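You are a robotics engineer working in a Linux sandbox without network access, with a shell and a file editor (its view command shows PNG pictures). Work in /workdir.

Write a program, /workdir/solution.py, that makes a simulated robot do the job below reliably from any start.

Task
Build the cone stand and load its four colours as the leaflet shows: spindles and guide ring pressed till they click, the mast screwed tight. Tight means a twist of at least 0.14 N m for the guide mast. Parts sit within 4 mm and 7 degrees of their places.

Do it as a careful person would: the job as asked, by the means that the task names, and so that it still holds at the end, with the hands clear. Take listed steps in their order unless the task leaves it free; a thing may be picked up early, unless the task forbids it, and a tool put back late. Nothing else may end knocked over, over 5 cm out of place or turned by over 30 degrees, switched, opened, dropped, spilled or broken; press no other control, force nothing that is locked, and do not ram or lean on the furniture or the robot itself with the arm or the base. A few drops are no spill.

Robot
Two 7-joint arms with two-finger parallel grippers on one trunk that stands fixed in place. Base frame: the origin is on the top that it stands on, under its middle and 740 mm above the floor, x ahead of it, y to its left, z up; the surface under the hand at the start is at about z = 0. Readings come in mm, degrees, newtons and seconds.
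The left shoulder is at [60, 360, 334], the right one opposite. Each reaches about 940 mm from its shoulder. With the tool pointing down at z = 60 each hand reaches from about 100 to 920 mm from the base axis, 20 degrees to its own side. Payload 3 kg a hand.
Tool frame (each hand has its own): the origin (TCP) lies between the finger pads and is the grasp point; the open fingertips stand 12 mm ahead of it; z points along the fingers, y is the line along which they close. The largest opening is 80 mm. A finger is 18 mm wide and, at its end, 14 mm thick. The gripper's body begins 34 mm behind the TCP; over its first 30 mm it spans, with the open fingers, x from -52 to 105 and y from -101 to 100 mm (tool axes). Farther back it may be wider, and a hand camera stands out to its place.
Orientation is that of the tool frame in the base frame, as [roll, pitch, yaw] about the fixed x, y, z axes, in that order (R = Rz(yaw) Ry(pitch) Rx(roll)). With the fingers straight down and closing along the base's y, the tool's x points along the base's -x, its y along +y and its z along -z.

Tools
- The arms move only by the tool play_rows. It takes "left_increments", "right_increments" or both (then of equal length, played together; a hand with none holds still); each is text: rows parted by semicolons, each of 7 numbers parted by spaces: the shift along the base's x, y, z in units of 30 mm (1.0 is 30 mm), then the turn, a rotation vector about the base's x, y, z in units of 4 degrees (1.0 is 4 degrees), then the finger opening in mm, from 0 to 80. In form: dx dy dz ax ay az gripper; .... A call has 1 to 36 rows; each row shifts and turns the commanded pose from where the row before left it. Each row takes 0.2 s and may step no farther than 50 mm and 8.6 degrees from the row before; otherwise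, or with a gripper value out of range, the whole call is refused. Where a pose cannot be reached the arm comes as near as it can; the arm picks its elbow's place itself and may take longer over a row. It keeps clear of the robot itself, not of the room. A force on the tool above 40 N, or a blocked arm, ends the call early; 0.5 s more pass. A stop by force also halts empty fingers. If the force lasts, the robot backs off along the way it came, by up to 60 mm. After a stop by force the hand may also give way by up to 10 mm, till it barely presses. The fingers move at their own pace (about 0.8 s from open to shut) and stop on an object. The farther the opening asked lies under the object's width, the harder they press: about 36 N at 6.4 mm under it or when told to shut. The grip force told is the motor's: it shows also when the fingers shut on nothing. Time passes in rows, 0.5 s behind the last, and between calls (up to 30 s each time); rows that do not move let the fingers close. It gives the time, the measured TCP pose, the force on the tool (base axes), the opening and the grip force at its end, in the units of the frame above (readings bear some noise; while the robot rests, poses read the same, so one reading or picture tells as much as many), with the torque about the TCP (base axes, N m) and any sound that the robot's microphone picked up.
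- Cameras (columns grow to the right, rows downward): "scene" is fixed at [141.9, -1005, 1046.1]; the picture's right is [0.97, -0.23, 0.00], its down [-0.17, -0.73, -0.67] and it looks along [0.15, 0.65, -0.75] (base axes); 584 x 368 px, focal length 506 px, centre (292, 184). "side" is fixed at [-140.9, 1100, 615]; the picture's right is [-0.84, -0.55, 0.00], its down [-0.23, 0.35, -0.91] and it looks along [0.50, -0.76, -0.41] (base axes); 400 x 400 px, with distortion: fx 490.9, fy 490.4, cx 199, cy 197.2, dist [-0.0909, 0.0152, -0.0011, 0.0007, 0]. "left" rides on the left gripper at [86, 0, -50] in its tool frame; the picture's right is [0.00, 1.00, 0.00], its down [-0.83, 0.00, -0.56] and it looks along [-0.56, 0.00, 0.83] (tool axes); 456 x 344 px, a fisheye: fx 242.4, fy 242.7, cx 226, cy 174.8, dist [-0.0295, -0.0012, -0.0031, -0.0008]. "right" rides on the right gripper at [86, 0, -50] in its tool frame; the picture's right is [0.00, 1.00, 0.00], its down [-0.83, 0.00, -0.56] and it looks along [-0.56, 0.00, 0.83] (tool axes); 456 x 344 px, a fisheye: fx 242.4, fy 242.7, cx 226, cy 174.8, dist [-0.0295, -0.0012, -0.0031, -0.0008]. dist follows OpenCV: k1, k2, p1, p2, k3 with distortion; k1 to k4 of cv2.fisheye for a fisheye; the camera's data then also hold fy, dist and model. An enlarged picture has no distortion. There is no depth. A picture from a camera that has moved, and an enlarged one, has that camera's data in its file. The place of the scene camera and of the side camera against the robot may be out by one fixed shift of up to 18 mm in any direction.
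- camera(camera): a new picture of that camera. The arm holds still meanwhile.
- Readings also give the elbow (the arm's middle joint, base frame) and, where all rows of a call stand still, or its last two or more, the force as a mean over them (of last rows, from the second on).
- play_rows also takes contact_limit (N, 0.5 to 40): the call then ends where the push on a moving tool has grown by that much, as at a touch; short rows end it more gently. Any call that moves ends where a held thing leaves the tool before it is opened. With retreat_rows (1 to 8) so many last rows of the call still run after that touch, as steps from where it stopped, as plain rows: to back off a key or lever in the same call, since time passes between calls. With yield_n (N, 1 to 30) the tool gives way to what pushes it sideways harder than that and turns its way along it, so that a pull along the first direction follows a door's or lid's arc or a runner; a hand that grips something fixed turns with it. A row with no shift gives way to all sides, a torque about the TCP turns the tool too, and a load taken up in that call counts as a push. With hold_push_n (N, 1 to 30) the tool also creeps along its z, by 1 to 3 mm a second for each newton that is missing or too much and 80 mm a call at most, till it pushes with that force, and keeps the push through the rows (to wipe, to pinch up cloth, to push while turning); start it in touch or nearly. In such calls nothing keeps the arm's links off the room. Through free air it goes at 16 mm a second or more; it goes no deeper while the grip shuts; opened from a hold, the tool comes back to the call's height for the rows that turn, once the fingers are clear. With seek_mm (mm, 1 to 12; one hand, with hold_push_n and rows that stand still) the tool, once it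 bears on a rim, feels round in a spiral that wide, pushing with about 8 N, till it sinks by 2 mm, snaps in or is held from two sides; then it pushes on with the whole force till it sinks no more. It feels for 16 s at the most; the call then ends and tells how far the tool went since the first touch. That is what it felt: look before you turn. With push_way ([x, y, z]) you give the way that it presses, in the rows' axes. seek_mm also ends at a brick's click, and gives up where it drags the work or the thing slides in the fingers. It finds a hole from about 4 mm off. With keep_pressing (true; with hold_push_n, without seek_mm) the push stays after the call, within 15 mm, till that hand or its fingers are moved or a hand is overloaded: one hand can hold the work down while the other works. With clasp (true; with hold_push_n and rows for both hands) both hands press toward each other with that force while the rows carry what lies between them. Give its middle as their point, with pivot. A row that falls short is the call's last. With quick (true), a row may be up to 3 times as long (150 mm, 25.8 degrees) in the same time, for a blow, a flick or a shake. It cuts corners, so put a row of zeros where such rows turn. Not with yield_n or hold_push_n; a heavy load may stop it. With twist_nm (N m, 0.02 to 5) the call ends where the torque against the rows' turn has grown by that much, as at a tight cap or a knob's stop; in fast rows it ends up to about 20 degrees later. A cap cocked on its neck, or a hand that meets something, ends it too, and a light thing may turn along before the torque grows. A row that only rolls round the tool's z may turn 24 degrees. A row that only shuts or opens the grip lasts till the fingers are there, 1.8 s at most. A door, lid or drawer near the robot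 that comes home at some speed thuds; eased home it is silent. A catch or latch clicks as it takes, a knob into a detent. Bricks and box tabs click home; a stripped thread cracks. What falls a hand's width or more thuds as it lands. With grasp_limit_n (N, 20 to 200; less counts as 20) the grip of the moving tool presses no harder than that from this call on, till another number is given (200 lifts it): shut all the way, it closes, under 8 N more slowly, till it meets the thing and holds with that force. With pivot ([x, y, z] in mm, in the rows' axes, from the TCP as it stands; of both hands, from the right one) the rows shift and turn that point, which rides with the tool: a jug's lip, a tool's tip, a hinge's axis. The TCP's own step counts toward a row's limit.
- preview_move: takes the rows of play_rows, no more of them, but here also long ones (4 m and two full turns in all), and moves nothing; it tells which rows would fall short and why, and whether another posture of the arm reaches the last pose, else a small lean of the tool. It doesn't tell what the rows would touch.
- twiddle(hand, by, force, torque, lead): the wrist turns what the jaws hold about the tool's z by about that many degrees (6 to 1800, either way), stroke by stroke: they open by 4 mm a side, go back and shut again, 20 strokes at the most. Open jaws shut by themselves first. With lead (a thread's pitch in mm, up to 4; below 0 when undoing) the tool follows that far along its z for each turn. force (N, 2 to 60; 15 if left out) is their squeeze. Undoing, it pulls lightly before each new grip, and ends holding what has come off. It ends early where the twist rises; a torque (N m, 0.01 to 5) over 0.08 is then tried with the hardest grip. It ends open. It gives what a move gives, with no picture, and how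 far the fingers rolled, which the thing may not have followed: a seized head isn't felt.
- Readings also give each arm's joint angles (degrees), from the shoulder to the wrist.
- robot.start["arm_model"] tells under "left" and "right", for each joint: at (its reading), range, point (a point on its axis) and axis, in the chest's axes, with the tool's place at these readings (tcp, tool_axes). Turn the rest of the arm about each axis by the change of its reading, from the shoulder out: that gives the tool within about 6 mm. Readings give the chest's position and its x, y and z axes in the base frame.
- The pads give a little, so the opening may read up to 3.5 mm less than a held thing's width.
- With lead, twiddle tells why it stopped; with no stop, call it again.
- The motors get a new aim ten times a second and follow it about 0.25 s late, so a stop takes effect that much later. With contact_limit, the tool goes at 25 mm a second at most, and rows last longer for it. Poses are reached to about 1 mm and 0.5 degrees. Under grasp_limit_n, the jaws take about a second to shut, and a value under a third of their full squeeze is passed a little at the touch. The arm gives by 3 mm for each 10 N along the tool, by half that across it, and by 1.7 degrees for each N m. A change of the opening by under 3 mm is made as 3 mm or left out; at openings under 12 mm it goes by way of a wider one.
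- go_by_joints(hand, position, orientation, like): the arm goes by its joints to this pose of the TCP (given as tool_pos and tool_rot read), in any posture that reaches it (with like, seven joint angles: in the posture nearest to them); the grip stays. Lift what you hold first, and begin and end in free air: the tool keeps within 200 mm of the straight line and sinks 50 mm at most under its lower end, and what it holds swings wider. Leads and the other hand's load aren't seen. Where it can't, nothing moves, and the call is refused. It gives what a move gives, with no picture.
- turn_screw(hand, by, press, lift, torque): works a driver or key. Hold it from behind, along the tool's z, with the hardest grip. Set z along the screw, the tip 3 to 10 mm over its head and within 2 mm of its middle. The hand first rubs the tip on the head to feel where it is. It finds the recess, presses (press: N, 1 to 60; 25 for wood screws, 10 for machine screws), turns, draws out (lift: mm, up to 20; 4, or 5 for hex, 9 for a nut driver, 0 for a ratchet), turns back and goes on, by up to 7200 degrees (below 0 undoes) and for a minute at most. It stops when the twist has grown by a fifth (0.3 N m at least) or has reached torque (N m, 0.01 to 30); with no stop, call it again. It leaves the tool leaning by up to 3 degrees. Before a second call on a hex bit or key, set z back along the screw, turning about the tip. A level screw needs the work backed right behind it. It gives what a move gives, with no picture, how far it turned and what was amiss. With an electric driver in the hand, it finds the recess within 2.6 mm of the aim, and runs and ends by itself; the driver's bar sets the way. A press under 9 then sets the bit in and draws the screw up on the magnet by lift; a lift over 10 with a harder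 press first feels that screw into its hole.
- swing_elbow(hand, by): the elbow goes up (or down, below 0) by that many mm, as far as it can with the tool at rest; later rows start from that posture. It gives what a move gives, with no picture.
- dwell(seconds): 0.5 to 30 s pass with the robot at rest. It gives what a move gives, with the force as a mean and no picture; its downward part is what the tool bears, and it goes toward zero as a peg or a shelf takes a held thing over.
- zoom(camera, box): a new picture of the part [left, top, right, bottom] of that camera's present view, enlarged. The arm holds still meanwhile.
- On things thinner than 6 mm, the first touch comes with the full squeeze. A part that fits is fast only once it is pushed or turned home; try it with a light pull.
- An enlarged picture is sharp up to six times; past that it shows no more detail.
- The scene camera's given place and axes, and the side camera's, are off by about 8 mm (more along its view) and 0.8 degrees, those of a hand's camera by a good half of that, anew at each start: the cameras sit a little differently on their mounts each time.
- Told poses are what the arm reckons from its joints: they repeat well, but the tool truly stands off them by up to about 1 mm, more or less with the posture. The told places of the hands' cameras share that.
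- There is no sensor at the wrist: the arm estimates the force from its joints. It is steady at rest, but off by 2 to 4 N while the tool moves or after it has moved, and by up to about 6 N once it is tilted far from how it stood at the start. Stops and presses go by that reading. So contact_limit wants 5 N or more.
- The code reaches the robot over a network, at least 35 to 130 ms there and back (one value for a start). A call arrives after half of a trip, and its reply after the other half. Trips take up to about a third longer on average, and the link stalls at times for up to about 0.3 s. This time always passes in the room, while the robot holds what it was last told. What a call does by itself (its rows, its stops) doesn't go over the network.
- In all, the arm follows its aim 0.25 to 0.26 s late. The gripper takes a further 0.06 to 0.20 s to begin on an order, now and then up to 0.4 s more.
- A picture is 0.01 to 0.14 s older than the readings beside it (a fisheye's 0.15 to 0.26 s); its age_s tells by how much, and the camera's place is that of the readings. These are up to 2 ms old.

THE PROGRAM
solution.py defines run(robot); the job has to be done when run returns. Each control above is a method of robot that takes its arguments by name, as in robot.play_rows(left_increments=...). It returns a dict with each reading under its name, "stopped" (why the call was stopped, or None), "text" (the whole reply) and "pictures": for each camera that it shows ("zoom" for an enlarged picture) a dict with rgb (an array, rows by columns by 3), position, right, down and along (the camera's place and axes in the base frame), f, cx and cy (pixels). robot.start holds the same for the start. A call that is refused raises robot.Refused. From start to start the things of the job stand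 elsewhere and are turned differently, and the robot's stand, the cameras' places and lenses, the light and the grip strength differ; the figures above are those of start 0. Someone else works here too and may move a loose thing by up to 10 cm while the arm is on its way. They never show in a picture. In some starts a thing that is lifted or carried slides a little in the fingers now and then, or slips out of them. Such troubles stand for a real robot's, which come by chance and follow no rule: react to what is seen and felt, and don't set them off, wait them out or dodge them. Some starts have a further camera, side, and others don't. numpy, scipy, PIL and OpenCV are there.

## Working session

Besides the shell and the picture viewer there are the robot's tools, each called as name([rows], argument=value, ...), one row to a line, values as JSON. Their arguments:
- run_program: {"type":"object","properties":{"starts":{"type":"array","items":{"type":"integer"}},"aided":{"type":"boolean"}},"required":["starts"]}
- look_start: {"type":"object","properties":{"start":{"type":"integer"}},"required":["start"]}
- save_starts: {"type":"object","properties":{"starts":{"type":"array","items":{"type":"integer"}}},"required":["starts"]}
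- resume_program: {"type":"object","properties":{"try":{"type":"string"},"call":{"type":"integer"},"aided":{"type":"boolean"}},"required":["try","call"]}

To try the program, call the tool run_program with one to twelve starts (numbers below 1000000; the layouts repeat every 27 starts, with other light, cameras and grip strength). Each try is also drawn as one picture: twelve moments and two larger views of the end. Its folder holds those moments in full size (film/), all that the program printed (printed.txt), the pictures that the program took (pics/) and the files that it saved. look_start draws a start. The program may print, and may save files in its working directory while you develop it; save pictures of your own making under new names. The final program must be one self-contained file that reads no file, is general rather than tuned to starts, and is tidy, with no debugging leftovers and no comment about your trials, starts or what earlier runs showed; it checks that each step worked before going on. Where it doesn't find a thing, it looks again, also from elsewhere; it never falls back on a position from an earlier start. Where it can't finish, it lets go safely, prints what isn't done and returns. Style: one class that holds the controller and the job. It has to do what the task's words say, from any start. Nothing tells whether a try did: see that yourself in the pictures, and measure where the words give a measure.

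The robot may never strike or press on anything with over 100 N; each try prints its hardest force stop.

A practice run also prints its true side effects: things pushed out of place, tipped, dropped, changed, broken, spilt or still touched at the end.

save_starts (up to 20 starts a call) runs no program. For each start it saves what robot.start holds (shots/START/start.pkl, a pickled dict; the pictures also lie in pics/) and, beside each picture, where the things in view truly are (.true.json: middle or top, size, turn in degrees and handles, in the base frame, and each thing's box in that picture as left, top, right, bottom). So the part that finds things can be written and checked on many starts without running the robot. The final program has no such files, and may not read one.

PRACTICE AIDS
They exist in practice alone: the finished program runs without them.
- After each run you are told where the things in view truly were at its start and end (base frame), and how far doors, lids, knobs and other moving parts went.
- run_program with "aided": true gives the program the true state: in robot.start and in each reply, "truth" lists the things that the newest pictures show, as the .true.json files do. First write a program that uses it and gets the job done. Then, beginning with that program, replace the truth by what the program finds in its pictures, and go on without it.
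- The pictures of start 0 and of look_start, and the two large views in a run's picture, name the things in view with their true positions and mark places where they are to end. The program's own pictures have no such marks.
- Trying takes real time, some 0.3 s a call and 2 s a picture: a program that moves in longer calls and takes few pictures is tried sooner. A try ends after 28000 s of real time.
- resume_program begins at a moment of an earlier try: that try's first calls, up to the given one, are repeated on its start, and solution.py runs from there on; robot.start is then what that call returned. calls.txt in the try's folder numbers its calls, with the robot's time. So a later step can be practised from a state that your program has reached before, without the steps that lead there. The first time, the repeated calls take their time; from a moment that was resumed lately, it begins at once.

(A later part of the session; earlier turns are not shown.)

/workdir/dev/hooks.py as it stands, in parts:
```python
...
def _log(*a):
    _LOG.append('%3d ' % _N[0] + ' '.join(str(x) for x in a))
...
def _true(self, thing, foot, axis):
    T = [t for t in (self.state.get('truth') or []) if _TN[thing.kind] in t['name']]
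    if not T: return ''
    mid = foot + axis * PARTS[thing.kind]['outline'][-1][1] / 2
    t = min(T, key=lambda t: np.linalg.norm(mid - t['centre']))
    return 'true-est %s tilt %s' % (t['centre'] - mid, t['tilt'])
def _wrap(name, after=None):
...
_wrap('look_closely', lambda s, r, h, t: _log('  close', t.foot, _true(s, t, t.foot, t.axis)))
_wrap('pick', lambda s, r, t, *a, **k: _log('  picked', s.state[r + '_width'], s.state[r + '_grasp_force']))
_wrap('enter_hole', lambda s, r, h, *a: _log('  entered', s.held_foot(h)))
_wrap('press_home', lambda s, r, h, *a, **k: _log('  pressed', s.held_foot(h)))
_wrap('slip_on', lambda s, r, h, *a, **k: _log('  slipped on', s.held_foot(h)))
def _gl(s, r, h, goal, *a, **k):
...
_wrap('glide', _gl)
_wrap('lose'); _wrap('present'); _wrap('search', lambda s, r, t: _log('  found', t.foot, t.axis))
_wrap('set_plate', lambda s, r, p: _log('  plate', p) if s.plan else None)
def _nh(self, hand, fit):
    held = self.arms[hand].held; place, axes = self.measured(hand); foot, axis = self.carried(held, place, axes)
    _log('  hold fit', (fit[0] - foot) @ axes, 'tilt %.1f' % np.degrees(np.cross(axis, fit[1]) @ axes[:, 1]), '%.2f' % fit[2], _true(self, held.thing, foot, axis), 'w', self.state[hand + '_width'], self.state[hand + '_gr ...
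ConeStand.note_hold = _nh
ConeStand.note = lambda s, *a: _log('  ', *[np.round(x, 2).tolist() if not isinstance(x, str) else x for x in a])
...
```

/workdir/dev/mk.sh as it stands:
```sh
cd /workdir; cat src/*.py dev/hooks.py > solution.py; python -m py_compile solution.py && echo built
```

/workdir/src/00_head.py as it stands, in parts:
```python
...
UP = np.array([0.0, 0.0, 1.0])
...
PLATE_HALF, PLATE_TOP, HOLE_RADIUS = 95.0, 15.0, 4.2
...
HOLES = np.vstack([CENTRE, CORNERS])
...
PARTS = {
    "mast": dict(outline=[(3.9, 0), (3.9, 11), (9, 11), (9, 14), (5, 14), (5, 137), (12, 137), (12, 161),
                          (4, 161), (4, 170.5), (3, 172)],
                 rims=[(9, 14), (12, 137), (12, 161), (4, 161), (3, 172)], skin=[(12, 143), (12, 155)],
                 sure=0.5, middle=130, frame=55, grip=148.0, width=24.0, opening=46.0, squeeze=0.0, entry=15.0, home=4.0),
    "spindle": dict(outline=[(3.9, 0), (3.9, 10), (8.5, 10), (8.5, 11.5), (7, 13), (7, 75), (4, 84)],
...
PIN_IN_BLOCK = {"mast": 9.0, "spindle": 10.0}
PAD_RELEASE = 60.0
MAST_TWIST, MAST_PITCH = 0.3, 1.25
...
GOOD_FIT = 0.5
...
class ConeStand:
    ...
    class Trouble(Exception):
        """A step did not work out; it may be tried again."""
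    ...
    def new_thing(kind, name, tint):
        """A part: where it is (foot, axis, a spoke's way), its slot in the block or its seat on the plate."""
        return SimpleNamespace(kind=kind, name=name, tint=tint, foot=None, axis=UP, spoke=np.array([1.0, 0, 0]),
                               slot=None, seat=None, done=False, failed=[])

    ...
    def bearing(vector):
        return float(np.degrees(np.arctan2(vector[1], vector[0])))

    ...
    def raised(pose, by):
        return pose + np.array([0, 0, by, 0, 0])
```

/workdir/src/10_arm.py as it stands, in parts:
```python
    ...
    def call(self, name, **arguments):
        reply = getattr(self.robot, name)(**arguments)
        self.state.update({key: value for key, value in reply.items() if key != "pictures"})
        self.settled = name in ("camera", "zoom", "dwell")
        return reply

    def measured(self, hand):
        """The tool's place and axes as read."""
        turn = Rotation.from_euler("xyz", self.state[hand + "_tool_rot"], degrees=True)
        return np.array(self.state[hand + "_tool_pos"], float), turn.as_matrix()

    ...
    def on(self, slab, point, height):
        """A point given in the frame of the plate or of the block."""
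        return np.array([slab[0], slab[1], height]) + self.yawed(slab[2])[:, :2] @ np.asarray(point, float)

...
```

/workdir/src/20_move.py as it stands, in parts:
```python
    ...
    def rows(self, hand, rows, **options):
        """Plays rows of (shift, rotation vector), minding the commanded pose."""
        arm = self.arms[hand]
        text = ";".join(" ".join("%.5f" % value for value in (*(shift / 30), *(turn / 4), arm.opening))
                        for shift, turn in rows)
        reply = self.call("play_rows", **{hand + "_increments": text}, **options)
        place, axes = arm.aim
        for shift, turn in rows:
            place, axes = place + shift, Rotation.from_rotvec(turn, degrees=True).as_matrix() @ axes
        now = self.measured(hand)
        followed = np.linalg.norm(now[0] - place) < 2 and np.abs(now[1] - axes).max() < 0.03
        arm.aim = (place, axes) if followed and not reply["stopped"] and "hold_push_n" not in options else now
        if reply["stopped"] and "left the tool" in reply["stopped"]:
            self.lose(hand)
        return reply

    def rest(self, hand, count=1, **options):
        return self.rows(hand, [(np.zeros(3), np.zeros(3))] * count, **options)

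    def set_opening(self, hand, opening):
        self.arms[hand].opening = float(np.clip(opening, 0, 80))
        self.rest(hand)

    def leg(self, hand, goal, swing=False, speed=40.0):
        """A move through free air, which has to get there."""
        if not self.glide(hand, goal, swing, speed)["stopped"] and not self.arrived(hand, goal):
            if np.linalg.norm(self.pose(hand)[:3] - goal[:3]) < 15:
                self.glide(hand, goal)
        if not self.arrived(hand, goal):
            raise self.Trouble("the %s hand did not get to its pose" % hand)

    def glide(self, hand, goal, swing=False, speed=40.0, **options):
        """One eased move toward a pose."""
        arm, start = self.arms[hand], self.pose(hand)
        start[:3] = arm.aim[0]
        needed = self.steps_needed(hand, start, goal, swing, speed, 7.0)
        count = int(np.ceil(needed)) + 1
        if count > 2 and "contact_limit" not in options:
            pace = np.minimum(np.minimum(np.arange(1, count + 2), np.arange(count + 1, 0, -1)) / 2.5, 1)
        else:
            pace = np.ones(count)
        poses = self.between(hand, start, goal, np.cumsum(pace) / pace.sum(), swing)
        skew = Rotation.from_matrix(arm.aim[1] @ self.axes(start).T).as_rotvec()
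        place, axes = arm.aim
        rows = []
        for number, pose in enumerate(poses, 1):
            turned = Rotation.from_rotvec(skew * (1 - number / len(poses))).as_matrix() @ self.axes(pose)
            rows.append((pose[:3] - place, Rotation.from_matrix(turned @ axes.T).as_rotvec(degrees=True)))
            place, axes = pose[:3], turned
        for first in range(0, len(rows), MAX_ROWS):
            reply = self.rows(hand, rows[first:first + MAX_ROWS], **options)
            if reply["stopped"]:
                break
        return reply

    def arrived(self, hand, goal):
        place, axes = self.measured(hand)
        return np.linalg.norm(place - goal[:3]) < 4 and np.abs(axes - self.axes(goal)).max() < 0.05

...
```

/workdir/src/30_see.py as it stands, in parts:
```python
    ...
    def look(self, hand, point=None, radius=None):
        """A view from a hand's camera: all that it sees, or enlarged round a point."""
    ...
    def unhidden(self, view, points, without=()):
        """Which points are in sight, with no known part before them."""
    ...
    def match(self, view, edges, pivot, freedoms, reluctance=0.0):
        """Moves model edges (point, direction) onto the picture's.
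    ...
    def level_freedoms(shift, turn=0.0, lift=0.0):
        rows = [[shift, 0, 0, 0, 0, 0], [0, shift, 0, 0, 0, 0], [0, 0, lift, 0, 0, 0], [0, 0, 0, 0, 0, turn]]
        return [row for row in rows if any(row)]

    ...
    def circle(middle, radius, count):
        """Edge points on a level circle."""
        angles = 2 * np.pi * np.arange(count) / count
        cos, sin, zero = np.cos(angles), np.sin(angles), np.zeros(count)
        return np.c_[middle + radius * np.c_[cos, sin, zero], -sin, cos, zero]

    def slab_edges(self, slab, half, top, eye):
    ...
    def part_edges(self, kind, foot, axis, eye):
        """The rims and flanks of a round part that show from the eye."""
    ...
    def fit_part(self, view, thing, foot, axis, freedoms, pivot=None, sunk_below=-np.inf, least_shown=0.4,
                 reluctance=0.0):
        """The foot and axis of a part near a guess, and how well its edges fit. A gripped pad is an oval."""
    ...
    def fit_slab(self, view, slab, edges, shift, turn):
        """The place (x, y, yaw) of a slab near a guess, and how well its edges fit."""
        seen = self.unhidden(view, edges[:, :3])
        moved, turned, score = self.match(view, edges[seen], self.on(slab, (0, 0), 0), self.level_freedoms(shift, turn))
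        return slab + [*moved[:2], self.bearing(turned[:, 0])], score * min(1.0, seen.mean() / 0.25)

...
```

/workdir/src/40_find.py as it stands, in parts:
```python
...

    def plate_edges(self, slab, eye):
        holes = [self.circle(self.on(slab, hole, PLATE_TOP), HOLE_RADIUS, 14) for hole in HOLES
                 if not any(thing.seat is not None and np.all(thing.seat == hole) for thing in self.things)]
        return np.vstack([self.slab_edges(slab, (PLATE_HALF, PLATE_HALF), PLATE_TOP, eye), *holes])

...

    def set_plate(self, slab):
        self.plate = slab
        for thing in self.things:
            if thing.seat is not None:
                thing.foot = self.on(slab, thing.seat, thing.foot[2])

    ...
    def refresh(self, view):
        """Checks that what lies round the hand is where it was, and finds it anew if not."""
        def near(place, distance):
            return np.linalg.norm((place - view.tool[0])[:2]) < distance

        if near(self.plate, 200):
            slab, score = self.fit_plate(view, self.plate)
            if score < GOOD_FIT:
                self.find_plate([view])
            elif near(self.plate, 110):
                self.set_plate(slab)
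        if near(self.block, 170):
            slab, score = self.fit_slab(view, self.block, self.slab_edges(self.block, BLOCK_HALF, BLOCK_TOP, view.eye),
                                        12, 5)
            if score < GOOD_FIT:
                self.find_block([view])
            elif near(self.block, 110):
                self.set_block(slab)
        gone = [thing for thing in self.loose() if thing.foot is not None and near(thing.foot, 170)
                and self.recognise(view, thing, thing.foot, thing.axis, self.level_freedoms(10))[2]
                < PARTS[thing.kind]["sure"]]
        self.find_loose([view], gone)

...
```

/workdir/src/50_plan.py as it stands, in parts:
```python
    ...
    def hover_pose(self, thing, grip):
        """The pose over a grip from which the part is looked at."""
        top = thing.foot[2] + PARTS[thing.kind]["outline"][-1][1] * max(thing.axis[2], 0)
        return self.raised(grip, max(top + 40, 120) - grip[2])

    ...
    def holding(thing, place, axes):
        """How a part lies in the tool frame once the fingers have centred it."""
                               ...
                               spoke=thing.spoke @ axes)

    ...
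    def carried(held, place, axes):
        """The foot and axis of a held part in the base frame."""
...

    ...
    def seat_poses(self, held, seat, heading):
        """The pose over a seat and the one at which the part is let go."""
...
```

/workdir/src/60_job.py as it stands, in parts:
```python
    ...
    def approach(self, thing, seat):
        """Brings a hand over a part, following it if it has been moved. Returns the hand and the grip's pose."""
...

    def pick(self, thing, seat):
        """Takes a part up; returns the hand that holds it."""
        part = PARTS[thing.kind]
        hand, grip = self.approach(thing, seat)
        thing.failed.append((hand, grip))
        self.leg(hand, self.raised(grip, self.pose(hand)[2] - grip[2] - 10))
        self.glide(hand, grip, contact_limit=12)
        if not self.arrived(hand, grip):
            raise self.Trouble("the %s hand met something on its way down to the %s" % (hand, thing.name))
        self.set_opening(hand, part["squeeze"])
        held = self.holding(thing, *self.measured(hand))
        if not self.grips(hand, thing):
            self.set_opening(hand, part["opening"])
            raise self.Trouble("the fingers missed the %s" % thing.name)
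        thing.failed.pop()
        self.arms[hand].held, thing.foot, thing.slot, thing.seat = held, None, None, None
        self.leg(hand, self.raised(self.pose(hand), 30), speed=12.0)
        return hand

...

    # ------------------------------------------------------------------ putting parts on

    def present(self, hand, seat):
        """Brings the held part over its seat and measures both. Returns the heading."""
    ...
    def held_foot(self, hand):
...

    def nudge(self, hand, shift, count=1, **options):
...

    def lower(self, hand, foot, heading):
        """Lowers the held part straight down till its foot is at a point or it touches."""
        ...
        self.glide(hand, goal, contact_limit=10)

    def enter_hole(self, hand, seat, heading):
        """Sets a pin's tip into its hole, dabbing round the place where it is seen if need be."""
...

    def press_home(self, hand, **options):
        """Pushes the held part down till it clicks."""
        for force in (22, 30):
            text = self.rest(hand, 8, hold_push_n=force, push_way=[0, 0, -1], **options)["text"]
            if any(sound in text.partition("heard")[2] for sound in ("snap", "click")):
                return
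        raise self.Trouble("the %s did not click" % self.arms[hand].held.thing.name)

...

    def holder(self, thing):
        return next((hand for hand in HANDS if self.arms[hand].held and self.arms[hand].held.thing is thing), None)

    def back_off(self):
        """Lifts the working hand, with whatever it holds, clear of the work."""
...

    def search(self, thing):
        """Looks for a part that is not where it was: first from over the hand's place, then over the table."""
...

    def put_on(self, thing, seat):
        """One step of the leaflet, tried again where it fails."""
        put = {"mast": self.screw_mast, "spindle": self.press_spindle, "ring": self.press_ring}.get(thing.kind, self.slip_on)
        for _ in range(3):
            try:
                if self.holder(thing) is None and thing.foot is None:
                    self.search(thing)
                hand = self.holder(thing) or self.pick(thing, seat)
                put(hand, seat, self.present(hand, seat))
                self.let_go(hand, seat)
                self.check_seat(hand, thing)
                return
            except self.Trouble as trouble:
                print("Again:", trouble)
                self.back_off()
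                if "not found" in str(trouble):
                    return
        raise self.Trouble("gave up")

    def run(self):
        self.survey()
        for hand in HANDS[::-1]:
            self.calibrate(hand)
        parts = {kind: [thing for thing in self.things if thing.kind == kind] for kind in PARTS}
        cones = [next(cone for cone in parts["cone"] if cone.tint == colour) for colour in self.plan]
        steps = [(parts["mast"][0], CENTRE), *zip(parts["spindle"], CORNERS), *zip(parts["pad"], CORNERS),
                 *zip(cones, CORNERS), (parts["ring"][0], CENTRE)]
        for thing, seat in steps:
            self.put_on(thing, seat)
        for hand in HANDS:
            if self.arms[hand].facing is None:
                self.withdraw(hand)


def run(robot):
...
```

```bash
cd /workdir && python - <<'E'
def sub(f,a,b,n=1):
    s=open(f).read(); assert s.count(a)>=1,(f,a); open(f,'w').write(s.replace(a,b) if n==0 else s.replace(a,b,n))
def cut(f,a,b,new):
    s=open(f).read(); i=s.index(a); j=s.index(b,i) if b else len(s); open(f,'w').write(s[:i]+new+s[j:])
f='src/20_move.py'
sub(f,'''        if reply["stopped"] and "left the tool" in reply["stopped"]:
            self.lose(hand)
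        return reply
''','''        if self.warned_of_loss(reply):
            self.check_grip(hand)
        return reply

    @staticmethod
    def warned_of_loss(reply):
        return "left the tool" in (reply["stopped"] or "")
''')
sub(f,'''        self.rest(hand)

    def leg''','''        self.rest(hand, 2)

    def leg''')
sub(f,'''            if reply["stopped"]:
                break
        return reply
''','''            if reply["stopped"]:
                break
        if self.warned_of_loss(reply) and not self.arrived(hand, goal):
            return self.glide(hand, goal, swing, speed, **options)
        return reply
''')
sub(f,'''        if not self.glide(hand, goal, swing, speed)["stopped"] and not self.arrived(hand, goal):
            if np.linalg.norm(self.pose(hand)[:3] - goal[:3]) < 15:
                self.glide(hand, goal)
''','''        if not self.glide(hand, goal, swing, speed)["stopped"] and not self.arrived(hand, goal):
            if np.linalg.norm(self.pose(hand)[:3] - goal[:3]) < 15:
                self.glide(hand, goal)
''')
f='src/40_find.py'
cut(f,'    def plate_edges(','    def set_plate(','''    def hole_edges(self, slab):
        """The rims of the plate's holes that are still empty."""
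        return [self.circle(self.on(slab, hole, PLATE_TOP), HOLE_RADIUS, 16) for hole in HOLES
                if not any(thing.seat is not None and np.all(thing.seat == hole) for thing in self.things)]

    def fit_plate(self, view, slab, shift=14.0, turn=6.0):
        edges = np.vstack([self.slab_edges(slab, (PLATE_HALF, PLATE_HALF), PLATE_TOP, view.eye), *self.hole_edges(slab)])
        return self.fit_slab(view, slab, edges, shift, turn)

    def measure_stand(self, view):
        """Refines the plate's place from its top edges, its holes and the pins that stand in it."""
        middle = self.on(self.plate, (0, 0), 0)
        top = self.slab_edges(self.plate, (PLATE_HALF, PLATE_HALF), PLATE_TOP, middle + UP)
        edges = np.vstack([top, *self.hole_edges(self.plate)])
        groups = [edges[self.unhidden(view, edges[:, :3])]]
        for thing in self.things:
            if thing.seat is not None and thing.kind in PIN_IN_BLOCK:
                edges = self.part_edges(thing.kind, thing.foot, UP, view.eye)
                groups.append(edges[self.unhidden(view, edges[:, :3], [thing]) & (edges[:, 2] >= PLATE_TOP)])
        shift, turn, score = self.match(view, np.vstack(groups), middle, self.level_freedoms(7, 2.5))
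        if score > GOOD_FIT:
            self.set_plate(self.plate + [*shift[:2], self.bearing(turn[:, 0])])

''')
sub(f,'''            elif near(self.plate, 110):
                self.set_plate(slab)
''','''            elif np.linalg.norm((slab - self.plate)[:2]) > 5 or abs(slab[2] - self.plate[2]) > 2:
                self.set_plate(slab)
            if near(self.plate, 110):
                self.measure_stand(view)
''')
sub('src/00_head.py','slot=None, seat=None, done=False, failed=[])','slot=None, seat=None, fast=False, done=False, failed=[])')
f='src/60_job.py'
cut(f,'    def pick(','    # ------------------------------------------------------------------ putting','''    def grasp(self, thing, seat):
        """Closes a hand on a part where it stands; returns the hand."""
        part = PARTS[thing.kind]
        hand, grip = self.approach(thing, seat)
        thing.failed.append((hand, grip))
        self.leg(hand, self.raised(grip, self.pose(hand)[2] - grip[2] - 10))
        self.glide(hand, grip, contact_limit=12)
        if not self.arrived(hand, grip):
            raise self.Trouble("the %s hand met something on its way down to the %s" % (hand, thing.name))
        self.set_opening(hand, part["squeeze"])
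        if not self.grips(hand, thing):
            self.set_opening(hand, part["opening"])
            raise self.Trouble("the fingers missed the %s" % thing.name)
        thing.failed.pop()
        self.arms[hand].held = self.holding(thing, *self.measured(hand))
        thing.foot = thing.slot = thing.seat = None
        return hand

    def grips(self, hand, thing):
        """Whether the fingers' opening and force are those of a hold on this part."""
        if thing.kind != "pad":
            return abs(self.state[hand + "_width"] - PARTS[thing.kind]["width"]) < 4.5
        if self.state[hand + "_grasp_force"] < PAD_GRIP or not self.settled:
            self.call("dwell", seconds=1.0)
        return self.state[hand + "_grasp_force"] >= PAD_GRIP

    def check_grip(self, hand):
        held = self.arms[hand].held
        if held is not None and not self.grips(hand, held.thing):
            self.lose(hand)

    def lose(self, hand):
        """Notes that the part has left the hand."""
        arm = self.arms[hand]
        thing, arm.held = arm.held.thing, None
        raise self.Trouble("the %s slipped out of the %s hand" % (thing.name, hand))

    def check_hold(self, hand):
        """Looks at how the part lies in the fingers now."""
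        self.check_grip(hand)
        held = self.arms[hand].held
        part = PARTS[held.thing.kind]
        foot, axis = self.carried(held, *self.measured(hand))
        view = self.look(hand, foot + part["middle"] * axis, part["frame"] + 12)
        place, axes = view.tool
        closing = axes[:, 1]
        aside = [*(2 * closing), 0, 0, 0]
        slide = [[*(14 * axis), 0, 0, 0], [*(5 * np.cross(closing, axis)), 0, 0, 0], [0, 0, 0, *(16 * closing)], aside]
        stayed = self.fit_part(view, held.thing, foot, axis, [aside])
        slid = self.fit_part(view, held.thing, foot, axis, slide, foot + part["grip"] * axis, reluctance=0.06)
        self.note_hold(hand, stayed, slid)
        foot, axis, score = slid if slid[2] > stayed[2] + 0.08 else stayed
        if score < 0.4:
            raise self.Trouble("it is not clear how the %s lies in the fingers" % held.thing.name)
        held.foot, held.axis = (foot - place) @ axes, axis @ axes

''')
cut(f,'    def press_home(','    def holder(','''    def mount(self, hand, seat):
        """Brings the held part to its seat and sets it into its hole or over its pin."""
        heading, held = self.present(hand, seat), self.arms[hand].held
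        if held.thing.kind in PIN_IN_BLOCK:
            self.enter_hole(hand, seat, heading)
        elif held.thing.kind == "ring":
            self.lower(hand, self.on(self.plate, seat, PARTS["ring"]["entry"] - 4), heading)
        else:
            last = self.seat_poses(held, seat, heading)[1]
            height = self.carried(held, last[:3], self.axes(last))[0][2]
            self.lower(hand, self.on(self.plate, seat, height - 1), heading)
            if self.held_foot(hand)[2] > height + 12:
                raise self.Trouble("the %s did not go down its spindle" % held.thing.name)

    def press_home(self, hand):
        """Pushes the held part down till it clicks."""
        thing = self.arms[hand].held.thing
        seeking = dict(seek_mm=4) if thing.kind == "ring" else {}
        for force in (22, 30, 30):
            text = self.rest(hand, 8, hold_push_n=force, push_way=[0, 0, -1], **seeking)["text"]
            thing.fast = any(sound in text.partition("heard")[2] for sound in ("snap", "click"))
            if thing.fast:
                return
        if self.held_foot(hand)[2] > PARTS[thing.kind]["entry"] - 2.5:
            raise self.Trouble("the %s did not go onto its seat" % thing.name)

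    def tighten(self, hand):
        """Screws the held mast in till it is tight; the fingers end open."""
        arm = self.arms[hand]
        self.nudge(hand, -3 * UP, 3, contact_limit=6)
        for _ in range(4):
            reply = self.call("twiddle", hand=hand, by=1800, force=15, lead=MAST_PITCH, torque=MAST_TWIST)
            arm.aim = self.measured(hand)
            arm.held.thing.fast = "rose to the torque" in reply["text"]
            if arm.held.thing.fast:
                return

    def let_go(self, hand, seat):
        """Opens the fingers round a part on its seat and lifts the hand off it."""
        arm = self.arms[hand]
        thing, arm.held = arm.held.thing, None
        part = PARTS[thing.kind]
        thing.seat, thing.foot, thing.axis = seat, self.on(self.plate, seat, part["home"]), UP
        self.set_opening(hand, part["opening"])
        pose = self.pose(hand)
        self.leg(hand, self.raised(pose, max(self.hover_pose(thing, pose)[2], 135) - pose[2]), speed=15.0)

    def check_seat(self, hand, thing):
        """Looks whether a part is on its seat and home."""
        part = PARTS[thing.kind]
        view = self.look(hand, thing.foot + part["middle"] * UP, part["frame"] + 8)
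        foot, _, score = self.fit_part(view, thing, thing.foot + 3 * UP, UP, self.level_freedoms(3, lift=12),
                                       sunk_below=PLATE_TOP, reluctance=0.04)
        self.note_seat(hand, thing, (foot, _, score))
        if score < 0.4:
            thing.foot = thing.seat = None
            raise self.Trouble("the %s is not on its seat" % thing.name)
        home = foot[2] < part["home"] + 3
        thing.done = {"mast": home and thing.fast, "pad": home, "cone": home}.get(thing.kind, home or thing.fast)
        if not thing.done:
            thing.foot[2] = max(foot[2], part["home"])
            raise self.Trouble("the %s is not home" % thing.name)

''')
cut(f,'    def put_on(','    def run(self):','''    def put_on(self, thing, seat):
        """One step of the leaflet: from wherever the part is, till it is seen to be home."""
        hand = self.holder(thing)
        if hand is None and thing.foot is None:
            self.search(thing)
        mounted = thing.seat is not None and thing.kind in ("mast", "spindle", "ring")
        if hand is None:
            hand = self.grasp(thing, seat)
            if not mounted:
                self.leg(hand, self.raised(self.pose(hand), 30), speed=12.0)
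        if not mounted:
            self.mount(hand, seat)
        if thing.kind == "mast":
            self.tighten(hand)
        elif thing.kind in ("spindle", "ring"):
            self.press_home(hand)
        self.let_go(hand, seat)
        self.check_seat(hand, thing)

    def persist(self, step, *arguments):
        """Does a step, and again after backing off where it fails."""
        for tries_left in reversed(range(4)):
            try:
                return step(*arguments)
            except self.Trouble as trouble:
                if not tries_left:
                    raise
                print("Trying again:", trouble)
                self.back_off()

''')
sub(f,'''            self.put_on(thing, seat)
''','''            self.persist(self.put_on, thing, seat)
''')
sub('src/00_head.py','PAD_RELEASE = 60.0','PAD_RELEASE, PAD_GRIP = 60.0, 0.6')
f='dev/hooks.py'
sub(f,"_wrap('pick',","_wrap('grasp',")
sub(f,"_wrap('slip_on', lambda s, r, h, *a, **k: _log('  slipped on', s.held_foot(h)))","_wrap('mount', lambda s, r, h, *a, **k: _log('  mounted', s.held_foot(h)))")
sub(f,"_wrap('enter_hole', lambda s, r, h, *a: _log('  entered', s.held_foot(h)))\n","")
sub(f,"_wrap('lose');","_wrap('put_on'); _wrap('lose');")
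cut(f,'def _nh(','ConeStand.note_hold','''def _nh(self, hand, a, b):
    held = self.arms[hand].held; place, axes = self.measured(hand); foot, axis = self.carried(held, place, axes); y = axes[:, 1]; x = np.cross(y, axis)
    sh = lambda f: '[%.1f %.1f %.1f %.1f] %.2f' % ((f[0] - foot) @ x, (f[0] - foot) @ y, (f[0] - foot) @ axis, np.degrees(np.cross(axis, f[1]) @ y), f[2])
    _log('  hold', held.thing.kind, '%.2f' % a[2], sh(b), 'SLID' if b[2] > a[2] + 0.08 else '', _true(self, held.thing, foot, axis), 'w', self.state[hand + '_width'], self.state[hand + '_grasp_force'])
''')
E
sh dev/mk.sh
```

```text
built
```

run_program(starts=[1,3,4,5,7,8,9,10], aided=true)

```text
start 1: the program ran to its end; ended at 901 s after 451 calls; force stops 0; side effects: none; picture: runs/021_start1/film.png
truly, at the start (base frame, mm): cone stand base middle [326.0, 19.0, 8.0], turned -71.0 degrees; felt pad middle [298.0, 281.0, 5.0], turned -91.0 degrees; red embroidery cone middle [412.0, -185.0, 50.0], turned -106.0 degrees; felt pad middle [278.0, 355.0, 5.0], turned -92.0 degrees; yellow embroidery cone middle [190.0, -255.0, 50.0], turned -71.0 degrees; felt pad middle [414.0, 297.0, 5.0], turned -56.0 degrees; green embroidery cone middle [401.0, -272.0, 50.0], turned -78.0 degrees; felt pad middle [381.0, 422.0, 5.0], turned -76.0 degrees; blue embroidery cone middle [284.0, -209.0, 50.0], turned -93.0 degrees; cone spindle middle [222.0, 191.0, 52.0], turned -91.0 degrees; cone spindle middle [272.0, 191.0, 52.0], turned -91.0 degrees; cone spindle middle [322.0, 190.0, 52.0], turned -91.0 degrees; cone spindle middle [372.0, 189.0, 52.0], turned -91.0 degrees; guide mast middle [422.0, 188.0, 95.0], turned -91.0 degrees; guide ring middle [273.0, -391.0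, 13.0], turned -92.0 degrees; cone stand leaflet middle [592.0, -13.0, 133.0], turned -99.0 degrees
truly, at the end (base frame, mm): cone stand base middle [326.0, 19.0, 8.0], turned -71.0 degrees; felt pad middle [263.0, 51.0, 20.0], turned -148.0 degrees; red embroidery cone middle [359.0, 82.0, 74.0], turned -117.0 degrees; felt pad middle [295.0, -44.0, 20.0], turned 166.0 degrees; yellow embroidery cone middle [389.0, -12.0, 74.0], turned -38.0 degrees; felt pad middle [358.0, 83.0, 20.0], turned -66.0 degrees; green embroidery cone middle [263.0, 49.0, 74.0], turned 1.0 degrees; felt pad middle [390.0, -12.0, 20.0], turned -163.0 degrees; blue embroidery cone middle [297.0, -44.0, 74.0], turned -89.0 degrees; cone spindle middle [295.0, -44.0, 47.0], turned -101.0 degrees; cone spindle middle [263.0, 50.0, 47.0], turned 64.0 degrees; cone spindle middle [389.0, -12.0, 47.0], turned 154.0 degrees; cone spindle middle [357.0, 83.0, 47.0], turned -26.0 degrees; guide mast middle [326.0, 19.0, 90.0], turned -101.0 degrees; guide ring middle [326.0, 19.0, 178.0], turned -71.0 degrees; yarn cake middle [740.0, 379.0, 550.0], turned -93.0 degrees

start 3: the program ran to its end; ended at 550 s after 255 calls; force stops 0; side effects: none; picture: runs/021_start3/film.png
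truly, at the start (base frame, mm): cone stand base middle [359.0, -6.0, 8.0], turned -86.0 degrees; felt pad middle [248.0, 296.0, 5.0], turned -82.0 degrees; red embroidery cone middle [405.0, -171.0, 50.0], turned -69.0 degrees; felt pad middle [319.0, 415.0, 5.0], turned -93.0 degrees; yellow embroidery cone middle [205.0, -291.0, 50.0], turned -57.0 degrees; felt pad middle [515.0, 256.0, 5.0], turned -54.0 degrees; green embroidery cone middle [396.0, -278.0, 50.0], turned -98.0 degrees; felt pad middle [423.0, 424.0, 5.0], turned -71.0 degrees; blue embroidery cone middle [279.0, -185.0, 50.0], turned -52.0 degrees; cone spindle middle [229.0, 183.0, 52.0], turned -82.0 degrees; cone spindle middle [279.0, 190.0, 52.0], turned -82.0 degrees; cone spindle middle [328.0, 197.0, 52.0], turned -82.0 degrees; cone spindle middle [378.0, 204.0, 52.0], turned -82.0 degrees; guide mast middle [427.0, 211.0, 95.0], turned -82.0 degrees; guide ring middle [369.0, -410.0, 13.0], turned -91.0 degrees; cone stand leaflet middle [638.0, -43.0, 133.0], turned -98.0 degrees
truly, at the end (base frame, mm): cone stand base middle [359.0, -6.0, 8.0], turned -86.0 degrees; felt pad middle [343.0, 281.0, 5.0], turned -84.0 degrees; red embroidery cone middle [405.0, -171.0, 50.0], turned -69.0 degrees; felt pad middle [319.0, 415.0, 5.0], turned -93.0 degrees; yellow embroidery cone middle [205.0, -291.0, 50.0], turned -57.0 degrees; felt pad middle [515.0, 256.0, 5.0], turned -54.0 degrees; green embroidery cone middle [396.0, -278.0, 50.0], turned -98.0 degrees; felt pad middle [423.0, 424.0, 5.0], turned -71.0 degrees; blue embroidery cone middle [279.0, -185.0, 50.0], turned -52.0 degrees; cone spindle middle [312.0, -59.0, 47.0], turned -101.0 degrees; cone spindle middle [306.0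, 41.0, 47.0], turned 49.0 degrees; cone spindle middle [412.0, -52.0, 47.0], turned 138.0 degrees; cone spindle middle [406.0, 48.0, 47.0], turned -41.0 degrees; guide mast middle [359.0, -6.0, 90.0], turned -86.0 degrees; guide ring middle [369.0, -410.0, 13.0], turned -91.0 degrees; spindle block middle [328.0, 197.0, 10.0], turned -82.0 degrees
Trying again: the fingers missed the felt pad
Trying again: the fingers missed the felt pad
Trying again: the felt pad is not where it was
 self.Trouble("the %s is not where it was" % thing.name)
<run_path>.ConeStand.Trouble: the felt pad is not where it was

start 4: the program ran to its end; ended at 901 s after 444 calls; force stops 0; side effects: none; picture: runs/021_start4/film.png
truly, at the start (base frame, mm): cone stand base middle [368.0, 7.0, 8.0], turned -110.0 degrees; felt pad middle [300.0, 289.0, 5.0], turned -95.0 degrees; red embroidery cone middle [405.0, -175.0, 50.0], turned -87.0 degrees; felt pad middle [298.0, 380.0, 5.0], turned -78.0 degrees; yellow embroidery cone middle [319.0, -259.0, 50.0], turned -93.0 degrees; felt pad middle [441.0, 299.0, 5.0], turned -68.0 degrees; green embroidery cone middle [440.0, -268.0, 50.0], turned -54.0 degrees; felt pad middle [380.0, 415.0, 5.0], turned -83.0 degrees; blue embroidery cone middle [304.0, -167.0, 50.0], turned -85.0 degrees; cone spindle middle [217.0, 210.0, 52.0], turned -99.0 degrees; cone spindle middle [267.0, 202.0, 52.0], turned -99.0 degrees; cone spindle middle [316.0, 195.0, 52.0], turned -99.0 degrees; cone spindle middle [366.0, 187.0, 52.0], turned -99.0 degrees; guide mast middle [415.0, 180.0, 95.0], turned -99.0 degrees; guide ring middle [278.0, -417.0, 13.0], turned -113.0 degrees; cone stand leaflet middle [647.0, 53.0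, 133.0], turned -87.0 degrees
truly, at the end (base frame, mm): cone stand base middle [368.0, 6.0, 8.0], turned -110.0 degrees; felt pad middle [304.0, -23.0, 20.0], turned -113.0 degrees; red embroidery cone middle [432.0, 36.0, 74.0], turned -58.0 degrees; felt pad middle [399.0, -58.0, 20.0], turned -82.0 degrees; yellow embroidery cone middle [399.0, -57.0, 74.0], turned -125.0 degrees; felt pad middle [338.0, 71.0, 20.0], turned -29.0 degrees; green embroidery cone middle [336.0, 71.0, 74.0], turned -13.0 degrees; felt pad middle [432.0, 36.0, 20.0], turned -117.0 degrees; blue embroidery cone middle [303.0, -25.0, 74.0], turned -43.0 degrees; cone spindle middle [304.0, -24.0, 47.0], turned -154.0 degrees; cone spindle middle [338.0, 70.0, 47.0], turned 26.0 degrees; cone spindle middle [398.0, -58.0, 47.0], turned -109.0 degrees; cone spindle middle [432.0, 37.0, 47.0], turned -65.0 degrees; guide mast middle [368.0, 6.0, 90.0], turned -92.0 degrees; guide ring middle [278.0, -417.0, 13.0], turned -113.0 degrees; hooped cloth middle [685.0, -492.0, 5.0], turned -89.0 degrees
Trying again: the red cone slipped out of the right hand
Trying again: the left hand did not get to its pose
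Trying again: the left hand did not get to its pose
Trying again: the left hand did not get to its pose
ouble("the %s hand did not get to its pose" % hand)
<run_path>.ConeStand.Trouble: the left hand did not get to its pose

start 5: the program ran to its end; ended at 869 s after 462 calls; force stops 0; side effects: none; picture: runs/021_start5/film.png
truly, at the start (base frame, mm): cone stand base middle [310.0, 38.0, 8.0], turned -93.0 degrees; felt pad middle [230.0, 306.0, 5.0], turned -83.0 degrees; red embroidery cone middle [399.0, -155.0, 50.0], turned -66.0 degrees; felt pad middle [283.0, 408.0, 5.0], turned -78.0 degrees; yellow embroidery cone middle [201.0, -241.0, 50.0], turned -101.0 degrees; felt pad middle [498.0, 301.0, 5.0], turned -66.0 degrees; green embroidery cone middle [356.0, -250.0, 50.0], turned -117.0 degrees; felt pad middle [500.0, 398.0, 5.0], turned -81.0 degrees; blue embroidery cone middle [215.0, -112.0, 50.0], turned -76.0 degrees; cone spindle middle [293.0, 215.0, 52.0], turned -91.0 degrees; cone spindle middle [343.0, 214.0, 52.0], turned -91.0 degrees; cone spindle middle [393.0, 213.0, 52.0], turned -91.0 degrees; cone spindle middle [443.0, 212.0, 52.0], turned -91.0 degrees; guide mast middle [493.0, 211.0, 95.0], turned -91.0 degrees; guide ring middle [328.0, -436.0, 13.0], turned -56.0 degrees; cone stand leaflet middle [574.0, -56.0, 133.0], turned -94.0 degrees
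truly, at the end (base frame, mm): cone stand base middle [310.0, 38.0, 8.0], turned -93.0 degrees; felt pad middle [362.0, 85.0, 20.0], turned -41.0 degrees; red embroidery cone middle [361.0, 86.0, 74.0], turned -99.0 degrees; felt pad middle [358.0, -14.0, 20.0], turned -49.0 degrees; yellow embroidery cone middle [357.0, -14.0, 74.0], turned -87.0 degrees; felt pad middle [258.0, -10.0, 20.0], turned -99.0 degrees; green embroidery cone middle [263.0, 89.0, 74.0], turned -59.0 degrees; felt pad middle [262.0, 90.0, 20.0], turned -158.0 degrees; blue embroidery cone middle [258.0, -9.0, 74.0], turned -94.0 degrees; cone spindle middle [258.0, -10.0, 47.0], turned -108.0 degrees; cone spindle middle [262.0, 90.0, 47.0], turned 42.0 degrees; cone spindle middle [358.0, -15.0, 47.0], turned -138.0 degrees; cone spindle middle [362.0, 85.0, 47.0], turned -33.0 degrees; guide mast middle [310.0, 38.0, 90.0], turned -75.0 degrees; guide ring middle [310.0, 38.0, 178.0], turned -138.0 degrees; yarn cake middle [740.0, 379.0, 550.0], turned -93.0 degrees
Trying again: the right hand met something on its way down to the felt pad
Trying again: the felt pad is not where it was
Trying again: the left hand met something on its way down to the yellow cone

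start 7: the program ran to its end; ended at 904 s after 463 calls; force stops 1, the hardest at 40 N; side effects: none; picture: runs/021_start7/film.png
truly, at the start (base frame, mm): cone stand base middle [292.0, -2.0, 8.0], turned -108.0 degrees; felt pad middle [305.0, 312.0, 5.0], turned -100.0 degrees; red embroidery cone middle [445.0, -190.0, 50.0], turned -68.0 degrees; felt pad middle [217.0, 313.0, 5.0], turned -80.0 degrees; yellow embroidery cone middle [198.0, -245.0, 50.0], turned -95.0 degrees; felt pad middle [468.0, 309.0, 5.0], turned -88.0 degrees; green embroidery cone middle [409.0, -275.0, 50.0], turned -92.0 degrees; felt pad middle [499.0, 407.0, 5.0], turned -107.0 degrees; blue embroidery cone middle [296.0, -199.0, 50.0], turned -88.0 degrees; cone spindle middle [239.0, 176.0, 52.0], turned -79.0 degrees; cone spindle middle [288.0, 186.0, 52.0], turned -79.0 degrees; cone spindle middle [337.0, 195.0, 52.0], turned -79.0 degrees; cone spindle middle [386.0, 204.0, 52.0], turned -79.0 degrees; guide mast middle [435.0, 214.0, 95.0], turned -79.0 degrees; guide ring middle [224.0, -435.0, 13.0], turned -123.0 degrees; cone stand leaflet middle [658.0, 99.0, 133.0], turned -89.0 degrees
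truly, at the end (base frame, mm): cone stand base middle [292.0, -2.0, 8.0], turned -108.0 degrees; felt pad middle [324.0, -65.0, 20.0], turned -103.0 degrees; red embroidery cone middle [356.0, 29.0, 74.0], turned -27.0 degrees; felt pad middle [355.0, 30.0, 20.0], turned -38.0 degrees; yellow embroidery cone middle [324.0, -65.0, 74.0], turned -114.0 degrees; felt pad middle [260.0, 61.0, 20.0], turned -168.0 degrees; green embroidery cone middle [259.0, 61.0, 74.0], turned -58.0 degrees; felt pad middle [229.0, -34.0, 20.0], turned 146.0 degrees; blue embroidery cone middle [228.0, -33.0, 74.0], turned -136.0 degrees; cone spindle middle [229.0, -34.0, 47.0], turned -123.0 degrees; cone spindle middle [260.0, 61.0, 47.0], turned 26.0 degrees; cone spindle middle [323.0, -65.0, 47.0], turned -108.0 degrees; cone spindle middle [355.0, 30.0, 47.0], turned -63.0 degrees; guide mast middle [292.0, -2.0, 90.0], turned -77.0 degrees; guide ring middle [224.0, -435.0, 13.0], turned -123.0 degrees
Trying again: the green cone slipped out of the left hand
Trying again: the green cone slipped out of the left hand
Trying again: the left hand did not get to its pose
Trying again: the left hand did not get to its pose
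Trying again: the left hand did not get to its pose
ouble("the %s hand did not get to its pose" % hand)
<run_path>.ConeStand.Trouble: the left hand did not get to its pose

start 8: the program ran to its end; ended at 899 s after 455 calls; force stops 0; side effects: none; picture: runs/021_start8/film.png
truly, at the start (base frame, mm): cone stand base middle [364.0, 2.0, 8.0], turned -79.0 degrees; felt pad middle [169.0, 228.0, 5.0], turned -120.0 degrees; red embroidery cone middle [405.0, -155.0, 50.0], turned -90.0 degrees; felt pad middle [268.0, 298.0, 5.0], turned -123.0 degrees; yellow embroidery cone middle [152.0, -163.0, 50.0], turned -129.0 degrees; felt pad middle [396.0, 303.0, 5.0], turned -87.0 degrees; green embroidery cone middle [398.0, -255.0, 50.0], turned -62.0 degrees; felt pad middle [284.0, 433.0, 5.0], turned -81.0 degrees; blue embroidery cone middle [184.0, -63.0, 50.0], turned -92.0 degrees; cone spindle middle [284.0, 193.0, 52.0], turned -90.0 degrees; cone spindle middle [334.0, 193.0, 52.0], turned -90.0 degrees; cone spindle middle [384.0, 193.0, 52.0], turned -90.0 degrees; cone spindle middle [434.0, 192.0, 52.0], turned -90.0 degrees; guide mast middle [484.0, 192.0, 95.0], turned -90.0 degrees; guide ring middle [245.0, -302.0, 13.0], turned -92.0 degrees; cone stand leaflet middle [653.0, 75.0, 133.0], turned -86.0 degrees
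truly, at the end (base frame, mm): cone stand base middle [364.0, 2.0, 8.0], turned -79.0 degrees; felt pad middle [306.0, 42.0, 20.0], turned -110.0 degrees; red embroidery cone middle [404.0, 59.0, 74.0], turned -110.0 degrees; felt pad middle [324.0, -57.0, 20.0], turned -141.0 degrees; yellow embroidery cone middle [422.0, -38.0, 74.0], turned -133.0 degrees; felt pad middle [423.0, -38.0, 20.0], turned -47.0 degrees; green embroidery cone middle [306.0, 43.0, 74.0], turned 8.0 degrees; felt pad middle [404.0, 60.0, 20.0], turned -85.0 degrees; blue embroidery cone middle [324.0, -55.0, 74.0], turned -96.0 degrees; cone spindle middle [324.0, -57.0, 47.0], turned -95.0 degrees; cone spindle middle [306.0, 42.0, 47.0], turned 56.0 degrees; cone spindle middle [422.0, -38.0, 47.0], turned 146.0 degrees; cone spindle middle [404.0, 60.0, 47.0], turned -124.0 degrees; guide mast middle [364.0, 2.0, 90.0], turned -79.0 degrees; guide ring middle [364.0, 2.0, 178.0], turned -78.0 degrees; spindle block middle [383.0, 193.0, 10.0], turned -90.0 degrees
Trying again: the left hand did not get to its pose

start 9: the program ran to its end; ended at 390 s after 175 calls; force stops 0; side effects: none; picture: runs/021_start9/film.png
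truly, at the start (base frame, mm): cone stand base middle [358.0, -19.0, 8.0], turned -93.0 degrees; felt pad middle [292.0, 304.0, 5.0], turned -74.0 degrees; red embroidery cone middle [421.0, -186.0, 50.0], turned -89.0 degrees; felt pad middle [303.0, 418.0, 5.0], turned -55.0 degrees; yellow embroidery cone middle [181.0, -213.0, 50.0], turned -123.0 degrees; felt pad middle [437.0, 311.0, 5.0], turned -109.0 degrees; green embroidery cone middle [471.0, -285.0, 50.0], turned -77.0 degrees; felt pad middle [421.0, 427.0, 5.0], turned -113.0 degrees; blue embroidery cone middle [276.0, -176.0, 50.0], turned -90.0 degrees; cone spindle middle [285.0, 214.0, 52.0], turned -103.0 degrees; cone spindle middle [334.0, 203.0, 52.0], turned -103.0 degrees; cone spindle middle [383.0, 192.0, 52.0], turned -103.0 degrees; cone spindle middle [431.0, 180.0, 52.0], turned -103.0 degrees; guide mast middle [480.0, 169.0, 95.0], turned -103.0 degrees; guide ring middle [202.0, -391.0, 13.0], turned -92.0 degrees; cone stand leaflet middle [654.0, -13.0, 133.0], turned -87.0 degrees
truly, at the end (base frame, mm): cone stand base middle [358.0, -19.0, 8.0], turned -93.0 degrees; felt pad middle [292.0, 304.0, 5.0], turned -74.0 degrees; red embroidery cone middle [421.0, -186.0, 50.0], turned -89.0 degrees; felt pad middle [303.0, 418.0, 5.0], turned -55.0 degrees; yellow embroidery cone middle [181.0, -213.0, 50.0], turned -123.0 degrees; felt pad middle [437.0, 311.0, 5.0], turned -109.0 degrees; green embroidery cone middle [471.0, -285.0, 50.0], turned -77.0 degrees; felt pad middle [421.0, 427.0, 5.0], turned -113.0 degrees; blue embroidery cone middle [276.0, -176.0, 50.0], turned -90.0 degrees; cone spindle middle [285.0, 213.0, 52.0], turned -103.0 degrees; cone spindle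 middle [334.0, 202.0, 52.0], turned -103.0 degrees; cone spindle middle [317.0, -137.0, 16.0], turned 157.0 degrees; cone spindle middle [411.0, 28.0, 47.0], turned -48.0 degrees; guide mast middle [358.0, -19.0, 90.0], turned -107.0 degrees; guide ring middle [202.0, -391.0, 13.0], turned -92.0 degrees; cone stand leaflet middle [654.0, -13.0, 133.0], turned -87.0 degrees
Trying again: the spindle slipped out of the right hand
Trying again: the spindle was not found
Trying again: the spindle was not found
rch
    raise self.Trouble("the %s was not found" % thing.name)
<run_path>.ConeStand.Trouble: the spindle was not found

start 10: the program ran to its end; ended at 897 s after 455 calls; force stops 0; side effects: none; picture: runs/021_start10/film.png
truly, at the start (base frame, mm): cone stand base middle [317.0, 1.0, 8.0], turned -86.0 degrees; felt pad middle [273.0, 315.0, 5.0], turned -81.0 degrees; red embroidery cone middle [401.0, -182.0, 50.0], turned -88.0 degrees; felt pad middle [261.0, 423.0, 5.0], turned -85.0 degrees; yellow embroidery cone middle [245.0, -246.0, 50.0], turned -85.0 degrees; felt pad middle [431.0, 300.0, 5.0], turned -98.0 degrees; green embroidery cone middle [333.0, -262.0, 50.0], turned -82.0 degrees; felt pad middle [463.0, 387.0, 5.0], turned -71.0 degrees; blue embroidery cone middle [324.0, -177.0, 50.0], turned -83.0 degrees; cone spindle middle [289.0, 183.0, 52.0], turned -83.0 degrees; cone spindle middle [338.0, 189.0, 52.0], turned -83.0 degrees; cone spindle middle [388.0, 196.0, 52.0], turned -83.0 degrees; cone spindle middle [438.0, 202.0, 52.0], turned -83.0 degrees; guide mast middle [487.0, 208.0, 95.0], turned -83.0 degrees; guide ring middle [270.0, -433.0, 13.0], turned -84.0 degrees; yarn cake middle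 [740.0, -165.0, 550.0], turned -89.0 degrees
truly, at the end (base frame, mm): cone stand base middle [317.0, 1.0, 8.0], turned -86.0 degrees; felt pad middle [363.0, 54.0, 20.0], turned -62.0 degrees; red embroidery cone middle [362.0, 55.0, 74.0], turned -160.0 degrees; felt pad middle [370.0, -46.0, 20.0], turned 173.0 degrees; yellow embroidery cone middle [371.0, -45.0, 74.0], turned -96.0 degrees; felt pad middle [263.0, 48.0, 20.0], turned -109.0 degrees; green embroidery cone middle [263.0, 46.0, 74.0], turned -17.0 degrees; felt pad middle [270.0, -52.0, 20.0], turned -158.0 degrees; blue embroidery cone middle [270.0, -53.0, 74.0], turned -108.0 degrees; cone spindle middle [270.0, -52.0, 47.0], turned -88.0 degrees; cone spindle middle [263.0, 47.0, 47.0], turned 49.0 degrees; cone spindle middle [370.0, -46.0, 47.0], turned 138.0 degrees; cone spindle middle [363.0, 54.0, 47.0], turned -41.0 degrees; guide mast middle [317.0, 1.0, 90.0], turned -67.0 degrees; guide ring middle [270.0, -433.0, 13.0], turned -84.0 degrees; hooped cloth middle [685.0, -492.0, 5.0], turned -89.0 degrees
Trying again: the fingers missed the felt pad
Trying again: the left hand did not get to its pose
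Trying again: the left hand did not get to its pose
Trying again: the left hand did not get to its pose
ouble("the %s hand did not get to its pose" % hand)
<run_path>.ConeStand.Trouble: the left hand did not get to its pose
```

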